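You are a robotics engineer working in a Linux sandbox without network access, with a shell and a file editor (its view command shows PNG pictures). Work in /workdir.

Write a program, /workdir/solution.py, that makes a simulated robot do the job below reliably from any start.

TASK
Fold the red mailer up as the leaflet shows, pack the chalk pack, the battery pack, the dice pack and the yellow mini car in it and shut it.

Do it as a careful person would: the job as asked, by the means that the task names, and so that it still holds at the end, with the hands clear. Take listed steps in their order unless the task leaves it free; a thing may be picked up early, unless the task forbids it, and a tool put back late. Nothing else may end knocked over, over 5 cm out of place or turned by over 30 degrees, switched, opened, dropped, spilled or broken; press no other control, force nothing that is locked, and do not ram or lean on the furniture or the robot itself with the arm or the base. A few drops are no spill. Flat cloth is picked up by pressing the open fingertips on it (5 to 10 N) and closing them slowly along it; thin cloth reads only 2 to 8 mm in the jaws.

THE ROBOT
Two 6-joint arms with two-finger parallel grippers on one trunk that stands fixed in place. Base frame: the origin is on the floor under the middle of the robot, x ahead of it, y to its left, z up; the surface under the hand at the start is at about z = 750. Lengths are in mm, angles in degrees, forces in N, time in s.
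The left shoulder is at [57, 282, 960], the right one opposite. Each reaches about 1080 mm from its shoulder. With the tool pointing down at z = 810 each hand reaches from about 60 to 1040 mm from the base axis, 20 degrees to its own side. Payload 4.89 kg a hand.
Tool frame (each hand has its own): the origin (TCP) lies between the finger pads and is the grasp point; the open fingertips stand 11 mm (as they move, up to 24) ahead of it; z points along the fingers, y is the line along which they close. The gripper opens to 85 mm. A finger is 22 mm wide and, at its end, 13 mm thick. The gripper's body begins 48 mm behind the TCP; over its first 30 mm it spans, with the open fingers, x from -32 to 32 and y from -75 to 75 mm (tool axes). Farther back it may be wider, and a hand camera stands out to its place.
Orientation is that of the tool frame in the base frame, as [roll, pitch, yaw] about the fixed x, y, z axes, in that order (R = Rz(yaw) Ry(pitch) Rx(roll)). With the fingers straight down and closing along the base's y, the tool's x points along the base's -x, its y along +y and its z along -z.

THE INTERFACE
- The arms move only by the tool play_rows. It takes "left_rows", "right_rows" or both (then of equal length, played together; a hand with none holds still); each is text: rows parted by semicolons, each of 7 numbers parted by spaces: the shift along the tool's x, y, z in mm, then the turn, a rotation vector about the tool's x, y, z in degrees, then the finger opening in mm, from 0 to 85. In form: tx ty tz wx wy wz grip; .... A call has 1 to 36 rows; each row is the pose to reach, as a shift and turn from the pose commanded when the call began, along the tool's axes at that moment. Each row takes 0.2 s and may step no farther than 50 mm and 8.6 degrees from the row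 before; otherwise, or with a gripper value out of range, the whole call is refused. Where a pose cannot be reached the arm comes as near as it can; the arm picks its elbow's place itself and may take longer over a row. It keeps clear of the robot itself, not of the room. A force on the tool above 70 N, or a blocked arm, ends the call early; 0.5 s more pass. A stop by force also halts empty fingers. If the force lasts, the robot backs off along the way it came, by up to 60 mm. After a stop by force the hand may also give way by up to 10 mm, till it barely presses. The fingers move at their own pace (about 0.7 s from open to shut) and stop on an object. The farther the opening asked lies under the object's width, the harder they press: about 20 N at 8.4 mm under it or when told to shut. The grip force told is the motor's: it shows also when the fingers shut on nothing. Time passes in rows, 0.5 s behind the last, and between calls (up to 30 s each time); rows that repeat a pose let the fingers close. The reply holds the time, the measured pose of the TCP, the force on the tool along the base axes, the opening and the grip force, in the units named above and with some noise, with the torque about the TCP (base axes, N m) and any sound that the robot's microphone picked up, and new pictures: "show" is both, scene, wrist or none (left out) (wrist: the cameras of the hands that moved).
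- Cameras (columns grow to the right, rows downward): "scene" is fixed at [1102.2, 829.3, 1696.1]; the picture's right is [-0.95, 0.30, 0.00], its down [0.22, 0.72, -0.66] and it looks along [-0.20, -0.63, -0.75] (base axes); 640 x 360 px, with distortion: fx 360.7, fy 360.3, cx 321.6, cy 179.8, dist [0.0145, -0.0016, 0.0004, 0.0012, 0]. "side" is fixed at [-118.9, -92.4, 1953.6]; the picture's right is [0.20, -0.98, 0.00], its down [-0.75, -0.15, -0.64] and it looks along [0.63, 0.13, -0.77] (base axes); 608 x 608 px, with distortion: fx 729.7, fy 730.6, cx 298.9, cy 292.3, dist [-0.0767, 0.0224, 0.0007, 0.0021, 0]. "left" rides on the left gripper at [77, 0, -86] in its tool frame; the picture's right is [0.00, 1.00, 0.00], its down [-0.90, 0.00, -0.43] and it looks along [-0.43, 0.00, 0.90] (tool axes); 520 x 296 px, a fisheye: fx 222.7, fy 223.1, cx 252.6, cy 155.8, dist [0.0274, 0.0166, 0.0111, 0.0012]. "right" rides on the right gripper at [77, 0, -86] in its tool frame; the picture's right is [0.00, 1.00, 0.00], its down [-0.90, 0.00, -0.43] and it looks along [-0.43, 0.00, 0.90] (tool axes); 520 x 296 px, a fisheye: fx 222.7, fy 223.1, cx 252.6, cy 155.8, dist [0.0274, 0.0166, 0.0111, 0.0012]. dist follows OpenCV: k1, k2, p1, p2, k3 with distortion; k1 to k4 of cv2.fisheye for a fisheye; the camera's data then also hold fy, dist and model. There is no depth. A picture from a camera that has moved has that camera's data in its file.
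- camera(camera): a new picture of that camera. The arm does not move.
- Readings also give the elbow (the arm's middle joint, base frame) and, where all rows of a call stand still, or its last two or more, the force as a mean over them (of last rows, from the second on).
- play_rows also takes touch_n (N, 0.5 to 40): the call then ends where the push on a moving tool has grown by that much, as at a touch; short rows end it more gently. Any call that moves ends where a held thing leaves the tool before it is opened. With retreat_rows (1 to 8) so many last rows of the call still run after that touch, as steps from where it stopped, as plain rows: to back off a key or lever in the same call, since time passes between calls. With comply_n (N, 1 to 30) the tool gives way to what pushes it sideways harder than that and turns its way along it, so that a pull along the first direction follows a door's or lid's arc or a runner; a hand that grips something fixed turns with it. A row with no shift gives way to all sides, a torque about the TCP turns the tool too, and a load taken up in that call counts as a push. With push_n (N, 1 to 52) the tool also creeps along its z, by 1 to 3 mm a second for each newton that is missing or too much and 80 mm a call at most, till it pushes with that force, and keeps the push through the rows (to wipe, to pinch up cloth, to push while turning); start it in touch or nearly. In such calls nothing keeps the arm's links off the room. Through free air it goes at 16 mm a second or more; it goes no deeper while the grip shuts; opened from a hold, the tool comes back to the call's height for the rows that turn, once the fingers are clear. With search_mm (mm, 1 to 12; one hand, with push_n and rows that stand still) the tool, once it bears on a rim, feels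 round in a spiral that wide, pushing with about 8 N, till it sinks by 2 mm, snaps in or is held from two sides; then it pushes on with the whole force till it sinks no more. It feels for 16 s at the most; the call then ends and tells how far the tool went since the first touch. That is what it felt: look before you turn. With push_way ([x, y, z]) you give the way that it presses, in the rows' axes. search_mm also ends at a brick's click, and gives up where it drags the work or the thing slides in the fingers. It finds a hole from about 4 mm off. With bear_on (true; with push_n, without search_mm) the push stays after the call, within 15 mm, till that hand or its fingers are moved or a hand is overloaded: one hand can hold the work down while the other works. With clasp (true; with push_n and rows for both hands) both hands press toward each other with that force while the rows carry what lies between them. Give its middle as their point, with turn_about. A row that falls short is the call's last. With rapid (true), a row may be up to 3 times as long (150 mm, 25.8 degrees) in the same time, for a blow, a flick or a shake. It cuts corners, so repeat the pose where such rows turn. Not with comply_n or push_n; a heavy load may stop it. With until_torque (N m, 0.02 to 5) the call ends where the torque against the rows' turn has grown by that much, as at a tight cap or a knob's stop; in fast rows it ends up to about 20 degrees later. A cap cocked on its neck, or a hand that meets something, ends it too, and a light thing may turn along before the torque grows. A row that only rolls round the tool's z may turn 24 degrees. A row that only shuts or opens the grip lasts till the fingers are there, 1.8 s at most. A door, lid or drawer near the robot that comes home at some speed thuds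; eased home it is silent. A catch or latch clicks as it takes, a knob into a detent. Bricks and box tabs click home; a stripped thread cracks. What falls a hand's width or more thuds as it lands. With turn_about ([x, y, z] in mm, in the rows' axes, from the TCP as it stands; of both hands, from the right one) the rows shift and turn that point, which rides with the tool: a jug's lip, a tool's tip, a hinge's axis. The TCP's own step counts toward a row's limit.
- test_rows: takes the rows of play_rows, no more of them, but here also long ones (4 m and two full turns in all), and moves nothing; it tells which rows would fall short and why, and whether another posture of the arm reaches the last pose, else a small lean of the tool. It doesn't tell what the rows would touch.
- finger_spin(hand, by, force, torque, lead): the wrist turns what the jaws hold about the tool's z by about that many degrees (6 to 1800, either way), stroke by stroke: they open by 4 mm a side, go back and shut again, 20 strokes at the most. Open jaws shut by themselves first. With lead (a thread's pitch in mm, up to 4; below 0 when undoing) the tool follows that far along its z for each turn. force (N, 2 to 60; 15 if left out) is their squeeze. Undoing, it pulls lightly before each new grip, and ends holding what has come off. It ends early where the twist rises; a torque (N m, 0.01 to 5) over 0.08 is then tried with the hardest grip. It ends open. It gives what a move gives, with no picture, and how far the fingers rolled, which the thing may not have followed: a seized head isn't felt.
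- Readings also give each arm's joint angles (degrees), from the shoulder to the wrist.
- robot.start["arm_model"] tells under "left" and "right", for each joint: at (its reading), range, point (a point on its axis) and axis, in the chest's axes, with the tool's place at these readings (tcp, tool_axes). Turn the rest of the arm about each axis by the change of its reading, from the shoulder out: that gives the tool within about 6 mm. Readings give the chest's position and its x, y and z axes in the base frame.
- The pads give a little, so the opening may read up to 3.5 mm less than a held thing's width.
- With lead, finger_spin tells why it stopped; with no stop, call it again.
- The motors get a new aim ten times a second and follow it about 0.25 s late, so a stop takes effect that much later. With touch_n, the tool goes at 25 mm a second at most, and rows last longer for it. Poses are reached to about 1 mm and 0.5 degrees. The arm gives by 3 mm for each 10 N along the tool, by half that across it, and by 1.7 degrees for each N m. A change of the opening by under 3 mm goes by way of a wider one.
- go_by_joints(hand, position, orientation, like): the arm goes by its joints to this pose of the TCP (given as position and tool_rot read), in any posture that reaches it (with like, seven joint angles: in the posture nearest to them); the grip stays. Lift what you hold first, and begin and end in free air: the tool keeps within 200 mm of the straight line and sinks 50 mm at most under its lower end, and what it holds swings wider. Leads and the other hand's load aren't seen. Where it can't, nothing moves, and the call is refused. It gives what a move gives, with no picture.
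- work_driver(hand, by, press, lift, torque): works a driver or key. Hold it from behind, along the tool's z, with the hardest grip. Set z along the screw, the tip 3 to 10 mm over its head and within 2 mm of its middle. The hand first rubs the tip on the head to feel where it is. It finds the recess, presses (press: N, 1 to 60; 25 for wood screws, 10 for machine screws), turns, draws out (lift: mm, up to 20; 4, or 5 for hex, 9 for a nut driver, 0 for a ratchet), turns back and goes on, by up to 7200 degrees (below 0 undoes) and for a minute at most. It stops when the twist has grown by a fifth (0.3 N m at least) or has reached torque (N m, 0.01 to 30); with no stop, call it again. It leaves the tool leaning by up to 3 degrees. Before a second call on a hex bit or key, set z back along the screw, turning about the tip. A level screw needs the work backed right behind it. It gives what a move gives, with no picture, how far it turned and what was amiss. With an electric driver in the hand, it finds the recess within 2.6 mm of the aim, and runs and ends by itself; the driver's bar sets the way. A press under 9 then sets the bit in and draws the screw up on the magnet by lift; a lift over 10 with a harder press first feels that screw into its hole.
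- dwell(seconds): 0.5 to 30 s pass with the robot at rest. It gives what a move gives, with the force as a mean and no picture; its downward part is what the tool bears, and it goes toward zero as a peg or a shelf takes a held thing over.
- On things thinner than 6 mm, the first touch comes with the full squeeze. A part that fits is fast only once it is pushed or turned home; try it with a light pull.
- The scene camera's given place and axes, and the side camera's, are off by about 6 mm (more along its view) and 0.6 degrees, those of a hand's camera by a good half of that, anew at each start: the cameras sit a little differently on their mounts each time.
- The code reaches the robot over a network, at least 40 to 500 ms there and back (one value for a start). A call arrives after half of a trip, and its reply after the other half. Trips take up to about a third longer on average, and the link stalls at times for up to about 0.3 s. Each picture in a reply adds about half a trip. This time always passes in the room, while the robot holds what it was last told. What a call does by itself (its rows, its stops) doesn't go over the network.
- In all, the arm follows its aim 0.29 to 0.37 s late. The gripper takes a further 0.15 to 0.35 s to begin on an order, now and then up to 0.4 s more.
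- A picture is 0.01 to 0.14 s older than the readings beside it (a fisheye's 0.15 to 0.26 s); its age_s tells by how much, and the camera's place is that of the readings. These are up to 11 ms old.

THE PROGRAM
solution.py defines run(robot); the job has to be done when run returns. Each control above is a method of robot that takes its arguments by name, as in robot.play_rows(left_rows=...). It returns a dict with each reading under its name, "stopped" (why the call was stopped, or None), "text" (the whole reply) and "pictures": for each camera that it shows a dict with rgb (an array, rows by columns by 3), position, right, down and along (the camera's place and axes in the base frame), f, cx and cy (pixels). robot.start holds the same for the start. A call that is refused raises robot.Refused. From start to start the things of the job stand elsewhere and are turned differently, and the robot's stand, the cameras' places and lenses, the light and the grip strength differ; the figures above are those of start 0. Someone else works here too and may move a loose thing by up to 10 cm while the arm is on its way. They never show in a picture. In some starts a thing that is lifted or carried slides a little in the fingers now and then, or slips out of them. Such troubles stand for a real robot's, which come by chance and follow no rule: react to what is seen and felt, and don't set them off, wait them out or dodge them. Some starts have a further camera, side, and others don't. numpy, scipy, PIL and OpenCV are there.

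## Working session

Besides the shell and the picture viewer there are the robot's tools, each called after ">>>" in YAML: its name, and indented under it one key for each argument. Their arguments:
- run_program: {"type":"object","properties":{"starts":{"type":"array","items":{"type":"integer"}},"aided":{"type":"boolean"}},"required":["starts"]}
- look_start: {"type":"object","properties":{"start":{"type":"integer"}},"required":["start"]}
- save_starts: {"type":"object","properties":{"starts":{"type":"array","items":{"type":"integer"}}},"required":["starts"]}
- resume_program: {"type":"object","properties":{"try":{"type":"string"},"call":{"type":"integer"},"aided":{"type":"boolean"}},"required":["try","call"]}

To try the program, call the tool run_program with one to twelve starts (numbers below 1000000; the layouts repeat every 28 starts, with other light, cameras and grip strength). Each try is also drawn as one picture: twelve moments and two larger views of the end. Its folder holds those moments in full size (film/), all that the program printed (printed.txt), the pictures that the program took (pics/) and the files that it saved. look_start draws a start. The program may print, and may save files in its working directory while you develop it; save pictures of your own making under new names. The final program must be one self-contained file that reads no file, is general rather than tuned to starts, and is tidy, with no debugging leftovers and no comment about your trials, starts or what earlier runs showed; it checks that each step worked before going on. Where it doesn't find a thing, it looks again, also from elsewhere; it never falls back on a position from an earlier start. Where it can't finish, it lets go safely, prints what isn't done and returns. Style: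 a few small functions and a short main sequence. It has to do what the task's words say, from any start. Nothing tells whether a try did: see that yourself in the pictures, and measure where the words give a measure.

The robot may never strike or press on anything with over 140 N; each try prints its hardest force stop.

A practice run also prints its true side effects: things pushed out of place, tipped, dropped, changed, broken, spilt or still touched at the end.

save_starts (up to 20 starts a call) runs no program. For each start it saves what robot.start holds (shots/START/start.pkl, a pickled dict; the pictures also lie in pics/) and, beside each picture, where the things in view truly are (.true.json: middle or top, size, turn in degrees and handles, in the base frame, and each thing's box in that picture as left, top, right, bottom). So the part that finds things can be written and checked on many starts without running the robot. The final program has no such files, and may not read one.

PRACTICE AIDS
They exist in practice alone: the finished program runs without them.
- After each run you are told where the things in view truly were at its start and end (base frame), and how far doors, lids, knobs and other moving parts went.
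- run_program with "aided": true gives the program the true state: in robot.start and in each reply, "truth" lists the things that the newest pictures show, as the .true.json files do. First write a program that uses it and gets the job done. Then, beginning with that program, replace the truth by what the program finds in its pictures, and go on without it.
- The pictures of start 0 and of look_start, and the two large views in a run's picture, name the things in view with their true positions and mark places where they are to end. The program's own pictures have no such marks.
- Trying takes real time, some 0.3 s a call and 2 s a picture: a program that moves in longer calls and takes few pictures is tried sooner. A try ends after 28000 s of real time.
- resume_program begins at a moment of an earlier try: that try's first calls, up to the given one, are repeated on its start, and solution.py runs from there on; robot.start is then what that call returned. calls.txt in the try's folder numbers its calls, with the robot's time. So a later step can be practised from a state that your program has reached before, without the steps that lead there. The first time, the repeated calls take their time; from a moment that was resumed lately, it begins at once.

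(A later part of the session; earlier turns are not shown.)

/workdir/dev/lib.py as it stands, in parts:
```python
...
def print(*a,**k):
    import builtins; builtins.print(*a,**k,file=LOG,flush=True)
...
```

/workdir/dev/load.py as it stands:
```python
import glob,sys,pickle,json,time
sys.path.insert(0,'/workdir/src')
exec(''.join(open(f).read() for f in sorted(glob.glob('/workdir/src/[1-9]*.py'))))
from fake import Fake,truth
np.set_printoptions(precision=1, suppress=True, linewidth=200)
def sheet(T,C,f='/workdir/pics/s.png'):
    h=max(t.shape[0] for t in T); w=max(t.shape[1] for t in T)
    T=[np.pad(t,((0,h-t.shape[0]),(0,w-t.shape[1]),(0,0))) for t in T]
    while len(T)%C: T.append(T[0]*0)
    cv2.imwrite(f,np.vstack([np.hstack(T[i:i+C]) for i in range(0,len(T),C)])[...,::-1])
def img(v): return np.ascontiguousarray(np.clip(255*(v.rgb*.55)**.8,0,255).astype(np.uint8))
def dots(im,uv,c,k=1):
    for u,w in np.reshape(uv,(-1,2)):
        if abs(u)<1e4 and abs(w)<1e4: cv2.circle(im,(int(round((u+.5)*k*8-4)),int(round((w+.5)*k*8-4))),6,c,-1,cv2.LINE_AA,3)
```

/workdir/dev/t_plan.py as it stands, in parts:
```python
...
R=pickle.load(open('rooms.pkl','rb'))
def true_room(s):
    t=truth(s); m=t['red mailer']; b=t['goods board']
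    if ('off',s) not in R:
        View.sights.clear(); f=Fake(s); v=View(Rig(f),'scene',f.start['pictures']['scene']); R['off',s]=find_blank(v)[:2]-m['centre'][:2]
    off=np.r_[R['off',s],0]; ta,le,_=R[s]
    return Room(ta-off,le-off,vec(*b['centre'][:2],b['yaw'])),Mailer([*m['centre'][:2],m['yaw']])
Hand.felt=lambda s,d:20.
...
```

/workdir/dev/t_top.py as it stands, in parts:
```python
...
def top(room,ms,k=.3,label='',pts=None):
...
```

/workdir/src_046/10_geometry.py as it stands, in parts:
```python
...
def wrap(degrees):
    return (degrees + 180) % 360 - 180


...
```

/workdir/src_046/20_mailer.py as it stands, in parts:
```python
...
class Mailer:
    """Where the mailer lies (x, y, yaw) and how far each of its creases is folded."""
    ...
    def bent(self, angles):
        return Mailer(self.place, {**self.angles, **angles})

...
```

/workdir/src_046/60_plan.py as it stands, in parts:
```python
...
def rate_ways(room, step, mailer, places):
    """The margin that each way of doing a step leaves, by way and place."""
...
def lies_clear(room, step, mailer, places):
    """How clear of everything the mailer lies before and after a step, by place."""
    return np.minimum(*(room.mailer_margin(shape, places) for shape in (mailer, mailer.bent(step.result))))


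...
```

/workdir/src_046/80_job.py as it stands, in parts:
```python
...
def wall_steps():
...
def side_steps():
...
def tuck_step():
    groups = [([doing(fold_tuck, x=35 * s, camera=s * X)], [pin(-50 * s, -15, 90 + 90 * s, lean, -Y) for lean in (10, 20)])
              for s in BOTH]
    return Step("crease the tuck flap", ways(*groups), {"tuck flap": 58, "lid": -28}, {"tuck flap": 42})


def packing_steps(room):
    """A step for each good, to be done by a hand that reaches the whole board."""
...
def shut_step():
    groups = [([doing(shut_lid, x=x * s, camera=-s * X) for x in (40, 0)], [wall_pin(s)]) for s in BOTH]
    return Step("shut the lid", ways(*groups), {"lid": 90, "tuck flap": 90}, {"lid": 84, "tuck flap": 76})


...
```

```bash
cd /workdir; sed -n '/^129 /,/^144 /p;/^152 /,/^166 /p' runs/046_start17/trace.txt | cut -c1-330; for s in 19 22; do echo == $s; grep -v "^ attempt\|^ nip\|^ put_in\|^ move_m\|snap\|^ fold_[efw]" runs/046_start$s/log.txt | cut -c1-150 | grep -v "TRUE $" | grep -v "search" ; done
```

```text
== 19
RAISE THE FRONT WALL way 16 left c31 t63
 survey #10 c65 [ 685. 69. -167.] sh0.97 2s fw=45 ERR [-0.8 0.6 0.3] TRUE fw=46
MOVE c65 t115
  to [ 665.2  148.6 -126.7]
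FOLD THE BACK WALL way 1 right c82 t158
 fold_back #15 c110 [ 666. 149. -127.] sh0.83 3s bw=19 l=9 ERR [-1.3 -1.6 -0.1] TRUE bw=18 l=10
 survey #16 c124 [ 666. 150. -127.] sh0.95 3s bw=93 l=-16 rbe=-44 lbe=-45 ERR [-1.1 -0.9 -0.2] TRUE bw=94 l=-17 rbe=-42 lbe=-42
FOLD THE FRONT WALL way 6 left c124 t239
 survey #19 c150 [ 667. 150. -128.] sh0.92 2s fw=93 rfe=-37 lfe=-35 ERR [-1. -0.1 0.3] TRUE fw=94 bw=84 rfe=-38 lfe=-38
FOLD THE RIGHT EARS way 1 right c150 t294
 survey #23 c183 [ 668. 149. -128.] sh0.92 3s rfe=89 rbe=85 fw=87 bw=86 ERR [-0.8 -0.6 -0.2] TRUE fw=87 bw=86 rfe=90 rbe=84
FOLD THE LEFT EARS way 0 left c183 t357
 survey #27 c217 [ 669. 150. -128.] sh0.94 3s lfe=88 lbe=88 fw=86 bw=87 ERR [-0.5 -0.9 -0.2] TRUE fw=86 bw=88 lfe=90 lbe=88
ROLL THE LEFT SIDE WALL way 0 left c217 t416
 roll_side #30 c245 [ 670. 151. -128.] sh0.77 2s low=46 liw=12 ERR [-0.6 -0. -0.1] TRUE low=46 liw=9
   heard: click, click
 survey #32 c270 [ 671. 151. -128.] sh0.94 3s low=89 lwt=95 liw=88 ERR [-0. -0.5 -0.2] TRUE low=90 lwt=94 liw=85
ROLL THE RIGHT SIDE WALL way 1 right c270 t498
 roll_side #35 c298 [ 672. 151. -129.] sh0.77 2s row=45 riw=10 ERR [-1.8 -0.7 -0.5] TRUE riw=8
   heard: click, click
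 survey #37 c322 [ 674. 151. -129.] sh0.93 2s row=88 rwt=93 riw=88 ERR [-0.5 -0.8 -0.5] TRUE row=90 rwt=88 riw=91
FOLD THE RIGHT LID WING way 1 right c322 t586
 survey #40 c348 [ 677. 148. -129.] sh0.94 3s rlw=94 l=-20 ERR [ 0.3 -1.8 0.3] TRUE l=-19 rlw=94
MOVE c348 t633
  to [ 557.3   28.2 -108.7]
FOLD THE LEFT LID WING way 0 left c367 t678
 survey #45 c394 [ 562. 27. -109.] sh0.82 3s llw=94 l=-20 ERR [ 1.3 -1.5 -0.5] TRUE l=-19 llw=95
CREASE THE TUCK FLAP way 1 right c394 t732
 fold_tuck #47 c406 [ 561. 34. -108.] sh0.78 3s l=-23 tf=6 ERR [-0.6 -0.2 0.9] TRUE l=-19
 survey #48 c423 [ 564. 32. -110.] sh0.83 3s tf=57 l=-19 ERR [ 1.3 -1.7 -0.8] TRUE l=-19 tf=58
PACK THE CHALK PACK way 0 right c429 t790
PACK THE BATTERY PACK way 0 right c464 t843
PACK THE DICE PACK way 0 right c511 t912
PACK THE YELLOW MINI CAR way 0 right c553 t972
SHUT THE LID way 7 right c582 t1014
 shut_lid #84 c595 [ 564. 29. -109.] sh0.75 3s l=-19 ERR [ 0.7 -0.2 0.4] TRUE l=-19
 survey #85 c636 [ 565. 29. -109.] sh0.80 2s l=86 tf=92 ERR [ 0.6 -2. 0.1] TRUE l=91 tf=88
END cpu 123 mem 168
== 22
RAISE THE FRONT WALL way 3 right c31 t68
 survey #10 c64 [ 715. 72. -131.] sh0.97 2s fw=13 ERR [ 0.6 0.3 -0.2] TRUE fw=13
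RAISE THE FRONT WALL way 16 left c64 t126
 survey #13 c88 [ 715. 72. -131.] sh0.97 2s fw=47 ERR [ 0.9 0.9 -0.4] TRUE fw=47
MOVE c88 t173
  to [ 654.9  171.9 -131.4]
FOLD THE BACK WALL way 1 right c105 t213
 fold_back #18 c134 [ 655. 172. -132.] sh0.80 3s bw=18 l=11 ERR [ 1.2 -0.1 0.4] TRUE bw=17 l=12
 survey #19 c147 [ 655. 172. -132.] sh0.96 3s bw=93 l=-17 rbe=-42 lbe=-42 ERR [ 0.8 -0.7 0.3] TRUE bw=93 l=-17 rbe=-39 lbe=-39
FOLD THE FRONT WALL way 6 left c147 t302
 survey #22 c171 [ 655. 172. -132.] sh0.95 2s fw=93 rfe=-36 lfe=-37 ERR [ 1.1 0.2 -0.1] TRUE fw=94 bw=85 rfe=-38 lfe=-38
FOLD THE RIGHT EARS way 1 right c171 t359
 survey #26 c204 [ 657. 172. -132.] sh0.94 3s rfe=89 rbe=91 fw=86 bw=85 ERR [ 0. -0.3 -0.1] TRUE fw=87 bw=85 rfe=90 rbe=87
FOLD THE LEFT EARS way 0 left c204 t426
 survey #30 c237 [ 658. 172. -132.] sh0.93 3s lfe=86 lbe=86 fw=87 bw=85 ERR [ 1.1 -0.8 -0.1] TRUE fw=88 bw=86 lfe=90 lbe=87
ROLL THE LEFT SIDE WALL way 0 left c237 t488
 roll_side #33 c264 [ 659. 173. -132.] sh0.72 2s low=47 liw=10 ERR [ 0.8 0.4 -0.1] TRUE low=46 liw=9
   heard: click, click
 survey #35 c287 [ 659. 173. -132.] sh0.94 3s low=88 lwt=94 liw=88 ERR [ 1.4 0.1 -0.2] TRUE low=90 lwt=92 liw=87
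ROLL THE RIGHT SIDE WALL way 1 right c287 t576
 roll_side #38 c315 [ 660. 172. -132.] sh0.75 2s row=47 riw=9 ERR [-0.8 -0.5 -0.1] TRUE row=46 riw=8
   heard: click, click
 survey #40 c338 [ 661. 172. -132.] sh0.94 3s row=88 rwt=94 riw=88 ERR [ 0.5 -0.7 -0.2] TRUE row=90 rwt=91 riw=88
FOLD THE RIGHT LID WING way 1 right c338 t669
 survey #43 c364 [ 666. 171. -133.] sh0.93 3s rlw=94 l=-19 ERR [ 1.5 -1.4 0.5] TRUE l=-19 rlw=96
MOVE c364 t722
  to [ 545.5   10.6 -112.5]
FOLD THE LEFT LID WING way 0 left c381 t768
 survey #48 c407 [ 550. 7. -112.] sh0.90 2s llw=89 l=-17 ERR [ 1.5 -0.7 -0.2] TRUE l=-18 llw=92
CREASE THE TUCK FLAP way 1 right c407 t824
 fold_tuck #50 c419 [ 552. 13. -113.] sh0.78 3s l=-17 tf=-2 ERR [1.7 1. 0.1] TRUE l=-18
 survey #51 c435 [ 552. 12. -113.] sh0.88 3s tf=57 l=-17 ERR [ 0.4 -0.7 0.1] TRUE l=-19 tf=58
PACK THE CHALK PACK way 0 right c437 t877
PACK THE BATTERY PACK way 0 right c468 t928
PACK THE DICE PACK way 0 right c499 t981
PACK THE YELLOW MINI CAR way 0 right c533 t1040
SHUT THE LID way 5 right c560 t1081
 shut_lid #78 c572 [ 551. 7. -113.] sh0.87 3s l=-17 ERR [ 0.2 -0.8 0.2] TRUE l=-18
 survey #79 c611 [ 552. 7. -113.] sh0.91 3s l=87 tf=91 ERR [-0.4 -1.2 -0. ] TRUE l=91 tf=88
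END cpu 124 mem 168
```

```bash
cd /workdir; T(){ awk -v a=$2 -v b=$3 '$1>=a && $1<=b' runs/$1/trace.txt | grep -v shoot | cut -c1-${4:-300}; }; T 046_start17 129 166; echo; T 046_start22 36 60 200; cat /tmp/room.txt | cut -c1-150
```

```text
130 250 attempt:1556 L [ 42.3 -140.6 325.4] F[-0.2 0.5 -0.1] g85.3 *R [49.6 22.5 12.3] F[ 0.3 -0.6 -0.3] g0.1 
131 252 attempt:1557 L [ 43.3 -140.9 325.8] F[-0. -0.6 0.6] g85.3 *R [49.2 22.6 2.7] F[10.8 -1.1 39.5] g0.1 
132 257 fold_front:1311 *L [ -48.1 -165.4 76.9] F[ 0.1 -0.5 -0.1] g0.0 R [48.9 22.6 2.7] F[10.6 -0.2 39.8] g0.1 
137 261 fold_front:1313 *L [ -43.6 -145.1 32.1] F[-0.1 0.5 0.9] g0.0 R [49.3 22.9 2.7] F[ 7.4 -0.4 37.9] g0.1 
138 264 fold_front:1314 *L [-47.1 -31.5 30. ] F[-0.1 0. 3.7] g0.0 R [46.8 23.8 5.6] F[ 4.7 -1.9 9.9] g8.4 stopped in row 13 (right hand): the force on the tool passed its limit at 70 N (the readings are from after the stop); the commanded pose is now the measured on
139 267 back_out:513 *L [-46.6 -35.5 176.6] F[ 0.2 -0.2 1. ] g0.0 R [47.8 24.7 5.1] F[0.1 1.8 7.1] g0.1 
140 267 attempt:1563 L [-46.9 -35.4 176.1] F[ 0. 0.1 -0.1] g0.0 *R [50.2 26.5 33.5] F[-0.4 0.2 0.5] g0.1 
141 269 attempt:1564 L [-46.7 -35.4 176.2] F[ 0.6 -0. 0.3] g0.0 *R [ 50.7 21.6 139.9] F[0.3 0.3 0. ] g0.1 
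142 274 go_to_first:1005 *L [ 41.8 -145.6 324.7] F[ 0.6 -0.3 0.4] g85.2 R [ 50.7 21.6 139.7] F[0.5 0.3 0.2] g0.1 
143 278 go_to_first:1005 L [ 41.9 -145.5 324.7] F[0.7 0.6 0.1] g85.2 *R [173.8 58.9 327.6] F[-0.2 -0.7 -0.3] g85.0 
148 288 attempt:1553 L [ 63.7 -156.8 324.7] F[ 0.8 -0.1 -0.6] g85.2 *R [ 50.7 22. 141. ] F[0.6 0.4 0.3] g0.0 
153 291 attempt:1556 L [ 63.8 -156.7 324.8] F[-0.4 -0.6 -0.3] g85.2 *R [48.3 22.1 11.4] F[ 0.2 -1. 0.6] g0.0 
154 293 attempt:1557 L [ 64.9 -156.1 325.8] F[-0.4 -0.2 0.6] g85.2 *R [47.6 22.8 4. ] F[ 9.8 0.4 37.8] g0.0 
155 299 fold_front:1311 *L [ -43.4 -164.3 76.9] F[-1. 0.5 -0.2] g0.1 R [47.3 22.7 4. ] F[ 9.1 -0.9 38.5] g0.0 
160 302 fold_front:1313 *L [ -44.6 -146. 31.3] F[-0.4 -0.3 -0.4] g0.1 R [47.2 22.2 4. ] F[ 8.7 -1.8 39.3] g0.0 
161 305 fold_front:1314 *L [-46.6 -26.4 22.3] F[ 2. -14.5 20.7] g0.1 R [47. 22.8 4.1] F[ 4.3 0.6 38.8] g0.0 
162 316 fold_front:1315 L [-46.4 -23.6 17. ] F[-0. -3.3 10.2] g0.1 R [46.7 22.9 4.1] F[ 4.6 0.8 40. ] g0.0 
163 319 fold_front:1316 *L [ -46.1 -123.1 92.4] F[-0.3 -0.2 0.5] g0.1 R [46.6 22.9 4.1] F[ 4.1 1.5 38.9] g0.0 
164 320 attempt:1563 L [ -47. -122.8 92. ] F[-0.5 -0.3 0.2] g0.1 *R [51.2 22.2 8.3] F[ 0.1 -0.2 -0.5] g0.0 
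165 321 attempt:1564 L [ -46.9 -122.7 91.9] F[-0.1 -0.2 -0.6] g0.1 *R [ 50.7 23.2 141.8] F[0.2 0.5 0.1] g0.0 
166 326 go_to_first:1005 *L [ 58.1 -137.7 324.1] F[0.3 0.4 0.3] g85.2 R [ 50.6 23.1 141.6] F[ 0.2 0.6 -0.1] g0.0 

37 78 attempt:1556 *L [-40.3 10.1 12.3] F[-1.1 -0.3 -0.7] g0.0 R [177.4 25.6 325.1] F[ 0.2 -0.5 0.1] g85.0 
38 81 attempt:1557 *L [-40.5 9.8 6.7] F[ 6. -10.3 39.2] g0.0 R [178.5 24.6 326.2] F[ 0.3 -0.3 0.1] g85.0 
39 85 nip:1238 L [-40.7 9.9 6.7] F[ 6.5 -9.2 40.2] g0.0 *R [ 41.7 -80.5 77.1] F[ 0.8 -0.4 0.4] g85.0 
44 90 nip:1241 L [-40.7 10.3 6.6] F[ 5.6 -8.8 39.5] g0.0 *R [ 40.4 -80.9 15.2] F[-0.3 -0.1 0.1] g85.0 
45 91 nip:1242 L [-40.7 10.3 6.6] F[ 7.1 -9.3 40.5] g0.0 *R [ 39.5 -79.4 6.8] F[0.4 0.6 0. ] g85.0 
46 93 nip:1243 L [-40.7 10.4 6.6] F[ 6.9 -8.2 39.8] g0.0 *R [ 39.3 -78.9 1.7] F[ 0.2 -0.1 3.6] g85.4 
47 95 nip:1244 L [-41.1 10.9 6.8] F[ 4.5 -8.2 39.3] g0.0 *R [ 39.4 -71.5 1.6] F[0.2 0.9 0.9] g85.3 
48 96 nip:1247 L [-41.5 11.3 6.6] F[ 4. -4.2 38.5] g0.0 *R [ 39.4 -70.1 1.3] F[ 0.4 -9.3 3.1] g85.7 
49 97 nip:1247 L [-42.2 12.2 6.7] F[ 2.8 -3.5 37.1] g0.0 *R [ 39.7 -68.6 1.5] F[ 3.3 -11.6 3.7] g85.7 
50 98 nip:1247 L [-42.5 12.7 6.7] F[ 3.5 -0.6 39.7] g0.0 *R [ 39.9 -67.5 1.2] F[ 3.5 -12.5 3.6] g85.7 
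51 101 nip:1251 L [-42.9 13.8 6.7] F[ 1. 1.8 37.6] g0.0 *R [ 40.3 -53.9 36. ] F[ 1. -9.5 0.8] g85.7 
52 103 nip:1253 L [-42.9 13.9 6.7] F[ 0.9 1.1 38.3] g0.0 *R [ 40.4 -88.8 53.9] F[0.2 1. 0.7] g85.2 
53 104 scoop:1267 L [-42.9 13.9 6.7] F[ 1. 0.8 38.7] g0.0 *R [ 40. -83.8 20.9] F[ 0.4 -0.2 -0.6] g85.2 
54 110 scoop:1268 L [-43. 13.7 6.7] F[ 1.4 0.9 38. ] g0.0 *R [ 39.9 -16.3 68.9] F[1.3 0.2 0. ] g85.2 
55 113 scoop:1269 L [-43. 13.7 6.7] F[-0.3 0.6 38.6] g0.0 *R [ 40.1 -92.7 62.5] F[ 0.1 -0.1 0.4] g85.2 
56 114 scoop:1270 L [-43. 13.8 6.7] F[ 1.9 0.9 38.3] g0.0 *R [ 40.3 -95.9 80.8] F[-0.6 0.2 0.1] g85.2 
57 115 attempt:1563 *L [-43.5 12.1 15.6] F[-0.8 0.3 -0.7] g0.0 R [ 39.6 -95.8 80.2] F[0.2 0.4 0.4] g85.2 
58 116 attempt:1564 *L [-39.9 9.4 141.5] F[-0.6 0.2 0.2] g0.0 R [ 39.7 -95.9 80.2] F[0.7 0.7 0. ] g85.2 
59 120 go_to_first:1005 *L [-113.4 -105.2 326.2] F[0.1 0.1 0.4] g85.3 R [ 39.6 -95.9 80.2] F[ 0.6 0.1 -0.1] g85.2 
60 125 go_to_first:1005 L [-113.8 -105.2 325.9] F[-0.3 0.1 -0.1] g85.3 *R [177.3 26.2 326.1] F[-0.1 0.2 -0.6] g85.2 
```

```bash
cd /workdir/dev; sleep 200; cat /tmp/room.txt | cut -c1-150 | sed 's/  */ /g'
```

```text
(no output)
```

```bash
cd /workdir/dev; sleep 150; ps aux | grep t_room | head -3; cat /tmp/room.txt | cut -c1-150 | sed 's/  */ /g'
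```

```text
agent     6577  0.0  0.0   4320  2608 ?        S    15:41   0:00 grep t_room
0 6.8s blank err [-4.2 6.2] -1.0 table 290 -135.5 leaf [1232. 293. -134.] board err [2.7 9. ] 0.2
1 6.2s blank err [ -0.6 -11.6] 2.0 table 253 -134.7 leaf [1104. 292. -139.] board err [-0.6 4.6] 0.3
2 6.2s blank err [ 8. -20.2] 1.0 table 200 -89.9 leaf [526. 970. -94.] board err [-3.5 -3.1] 0.4
3 7.7s blank err [ -6.6 -15. ] 1.0 table 254 -134.9 leaf [1138. 255. -127.] board err [-2.2 -3.4] -0.2
4 7.1s blank err [-16.2 -15.9] 0.0 table 148 -135.2 leaf [1102. 408. -141.] board err [0.7 4.8] -1.2
5 6.9s blank err [ -2.7 -18.8] 1.0 table 260 -134.3 leaf [1144. 251. -129.] board err [-2.5 1.2] 1.0
6 8.7s blank err [6.9 9.1] 1.0 table 350 -135.1 leaf [1211. 172. -136.] board err [7.1 3.4] -0.1
7 7.0s blank err [-15.6 -46.1] 0.0 table 208 -135.0 leaf [1156. 341. -127.] board err [-3.9 1.6] 0.4
8 6.6s blank err [ -2.6 -10.1] -1.0 table 252 -135.0 leaf [1111. 282. -155.] board err [ 2.8 -2.3] -0.3
9 7.6s blank err [0.9 8.8] 0.0 table 248 -135.1 leaf [1096. 315. -136.] board err [-0.5 3.9] -0.4
10 8.8s blank err [ 4. 29.1] 2.0 table 344 -135.3 leaf [1216. 248. -129.] board err [-8.5 15.7] 0.0
11 8.6s blank err [24.8 -9. ] -1.0 table 207 -91.1 leaf [560. 960. -89.] board err [ 0.3 -4.5] -1.1
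12 8.3s blank err [-1.2 -4.4] -1.0 table 219 -88.3 leaf [550. 973. -84.] board err [-2. 2.7] 1.0
13 8.1s blank err [14.2 -2.8] 1.0 table 243 -135.4 leaf [1208. 402. -137.] board err [ 2.7 -4.8] -0.8
14 8.0s blank err [ -3.3 -10. ] 1.0 table 201 -89.9 leaf [507. 913. -96.] board err [ 0.4 -3. ] -0.9
15 6.7s blank err [-23.7 9.4] 0.0 table 173 -136.5 leaf [1152. 350. -133.] board err [-4.1 3.4] -0.1
16 6.5s blank err [ 4.8 19.8] -1.0 table 288 -136.3 leaf [1156. 243. -132.] board err [3.3 4.6] -0.7
17 7.2s blank err [-2.2 5.1] 0.0 table 195 -135.1 leaf [1081. 374. -140.] board err [ 2.4 -0.5] -1.1
18 6.7s blank err [15.2 18.1] -1.0 table 201 -134.9 leaf [1105. 391. -145.] board err [1.1 9.9] -0.3
19 6.2s blank err [ 7. -14.9] 0.0 table 263 -135.0 leaf [1103. 285. -148.] board err [-0.1 -2.4] 0.7
20 6.0s blank err [ -5. -10.3] 0.0 table 352 -134.6 leaf [1170. 210. -135.] board err [ 2.4 -2.9] 0.4
21 7.1s blank err [-17. -25.5] 0.0 table 159 -134.5 leaf [1124. 397. -140.] board err [-0. -5.5] 0.5
22 6.6s blank err [ -0.3 -16.9] -1.0 table 258 -134.6 leaf [1084. 274. -139.] board err [-0.4 -1.9] 0.1
23 6.4s blank err [-17.7 -16.9] 0.0 table 152 -134.9 leaf [1133. 435. -140.] board err [-6.7 -5.7] 1.1
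24 6.4s blank err [2.1 1.6] 0.0 table 251 -135.1 leaf [1131. 345. -137.] board err [0.1 2.2] -0.4
25 7.0s blank err [ -9.1 -15.2] 1.0 table 309 -134.3 leaf [1187. 311. -139.] board err [-0.9 -1.4] 0.4
26 7.7s blank err [-1.9 11.3] -1.0 table 256 -134.8 leaf [1187. 327. -131.] board err [ 2.5 -5.1] 0.6
27 7.8s blank err [10.4 -2.6] 0.0 table 202 -135.0 leaf [1123. 368. -135.] board err [-1.5 3.1] -0.7
28 8.1s blank err [-8.4 -1. ] 0.0 table 292 -135.6 leaf [1224. 300. -132.] board err [-3.3 -0.3] -2.6
29 6.8s blank err [7.7 4.1] 1.0 table 259 -134.5 leaf [1088. 307. -135.] board err [0.4 2.6] 0.5
30 6.6s blank err [ 4.3 -11.4] 1.0 table 210 -89.7 leaf [524. 975. -94.] board err [437.5 171.6] -52.3
31 6.0s blank err [-11.3 6.5] -1.0 table 242 -135.1 leaf [1132. 292. -128.] board err [-4.1 -4. ] -0.4
34 7.1s blank err [ 4.6 -0.6] 0.0 table 355 -135.2 leaf [1200. 155. -134.] board err [0.9 4.4] -0.2
35 6.6s blank err [-6.8 -0.1] 1.0 table 195 -135.1 leaf [1168. 394. -127.] board err [-2. 1.1] -1.1
36 6.2s blank err [ -3. -11.3] 1.0 table 253 -135.0 leaf [1111. 288. -152.] board err [2.5 0.2] -0.3
37 5.8s blank err [2.4 0.5] 0.0 table 253 -135.0 leaf [1082. 307. -135.] board err [-2.6 -0.7] -0.4
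39 6.3s blank err [ 11.1 -47.9] 2.0 table 211 -89.9 leaf [562. 960. -97.] board err [430.3 183.6] 86.1
40 6.8s blank err [-2.6 10.6] -1.0 table 213 -88.9 leaf [549. 984. -87.] board err [-6.5 0.3] -0.9
41 7.2s blank err [-9.7 2.9] 0.0 table 251 -134.8 leaf [1199. 410. -140.] board err [-6.8 2.9] -0.1
42 7.0s blank err [-6. 16.2] -1.0 table 189 -90.6 leaf [510. 921. -94.] board err [-1. -0.9] -1.6
45 7.2s blank err [ -5.7 -10.8] 0.0 table 196 -135.0 leaf [1098. 373. -146.] board err [ 0. -4.1] 0.3
46 7.5s blank err [ 9.9 -18.8] 0.0 table 213 -134.5 leaf [1111. 372. -148.] board err [ 3.5 -3.1] 0.2
47 7.5s blank err [-4.4 1.6] 1.0 table 247 -135.1 leaf [1105. 301. -150.] board err [-0. 0.3] -0.8
51 7.0s blank err [-16.9 -7.7] -1.0 table 132 -135.7 leaf [1143. 430. -143.] board err [0.5 1.1] 0.3
53 8.0s blank err [ 0.5 -17.5] 1.0 table 311 -134.9 leaf [1200. 314. -138.] board err [-4.4 -4.9] -0.2
54 7.4s blank err [12.1 4.4] 1.0 table 257 -134.8 leaf [1208. 317. -131.] board err [-3.1 -0.3] 0.5
55 8.1s blank err [ 2.1 19.7] -1.0 table 184 -135.8 leaf [1121. 374. -137.] board err [0.1 1.7] -0.1
75 8.3s blank err [ 5.6 -5.5] 1.0 table 253 -135.0 leaf [1118. 297. -151.] board err [ 6.7 -1.1] 0.7
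```

```bash
cd /workdir/dev; python3 - <<'E'
s=open('t_plan.py').read()
a=s.index("    if ('off',s)"); b=s.index("    return Room")
s=s[:a]+"    ta,le,_=R[s]\n"+s[b:].replace('ta-off,le-off','ta,le')
open('t_plan.py','w').write(s)
E
cat > t_map.py <<'E'
from t_top import *
s=int(sys.argv[1]); room,m=true_room(s); m0=m
steps=[*wall_steps(),*side_steps(),tuck_step(),packing_steps(room)[0],shut_step()]
P=np.array(list(itertools.product(np.arange(-360,361,30),np.arange(-360,361,30),np.arange(-180,180,15))),float)+m.place
T=[]
for i,st in enumerate(steps):
    L=P[lies_clear(room,st,m,P)>5]; r=rate_ways(room,st,m,L).max(0); ok=L[r>8]
    y=np.round(wrap(ok[:,2])); u,c=np.unique(y,return_counts=True)
    print(i,st.title,len(L),len(ok),'best %.0f'%r.max(),' '.join('%.0f:%d'%p for p in zip(u,c)),flush=True)
    T.append(top(room,[Mailer(L[r.argmax()],m.angles)],.36,'%d %s'%(i,st.title),ok)[130:,:520]); m=m.bent(st.result)
sheet(T,4)
E
OMP_NUM_THREADS=1 python3 t_map.py 11
```

```text
0 raise the front wall 556 122 best 40 -157:5 -142:10 -127:13 -112:9 -97:1 -52:6 -37:10 -22:9 -7:6 8:8 23:11 38:6 53:8 68:2 83:2 98:3 113:7 128:5 143:1
1 fold the back wall 671 72 best 40 -52:2 -37:10 -22:7 -7:8 8:14 23:23 38:8
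2 fold the front wall 1703 92 best 40 -172:8 -157:1 -97:7 -82:3 -67:1 23:3 38:8 53:5 68:3 83:8 98:14 113:8 128:6 143:3 158:4 173:10
3 fold the right ears 1744 28 best 36 -127:1 -112:1 -97:6 -82:9 -67:5 68:2 83:2 98:2
4 fold the left ears 1820 61 best 40 -142:1 -112:1 -97:3 -82:12 -67:18 38:1 53:1 68:1 83:14 98:9
5 roll the left side wall 1902 79 best 37 -112:2 -97:13 -82:18 -67:21 -52:19 -37:4 83:1 98:1
6 roll the right side wall 2796 171 best 40 -97:1 -82:1 -67:1 -52:1 -22:2 -7:1 23:5 38:21 53:21 68:34 83:44 98:27 113:12
7 fold the right lid wing 3773 465 best 40 -172:14 -157:40 -142:73 -127:100 -112:101 -97:76 -82:37 -67:9 38:2 53:3 68:2 83:2 98:6
8 fold the left lid wing 3865 381 best 40 -127:2 -112:8 -97:10 -82:6 -67:1 38:1 53:18 68:35 83:64 98:71 113:57 128:58 143:32 158:13 173:5
9 crease the tuck flap 3914 239 best 40 -142:7 -127:19 -112:24 -97:21 -82:19 -67:17 -52:15 -37:9 -22:7 -7:7 53:8 68:18 83:24 98:17 113:12 128:7 158:6 173:2
10 pack the chalk pack 3914 214 best 40 -172:9 -157:5 -142:2 -127:2 -112:3 -97:5 -82:5 -67:5 -52:4 -37:4 -22:14 -7:22 8:14 23:10 38:7 53:8 68:11 83:16 98:17 113:15 128:8 158:9 173:19
11 shut the lid 3914 737 best 40 -142:9 -127:43 -112:60 -97:68 -82:56 -67:34 -52:22 -37:11 -22:5 23:3 38:30 53:57 68:74 83:84 98:86 113:69 128:8 143:10 158:3 173:5
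```

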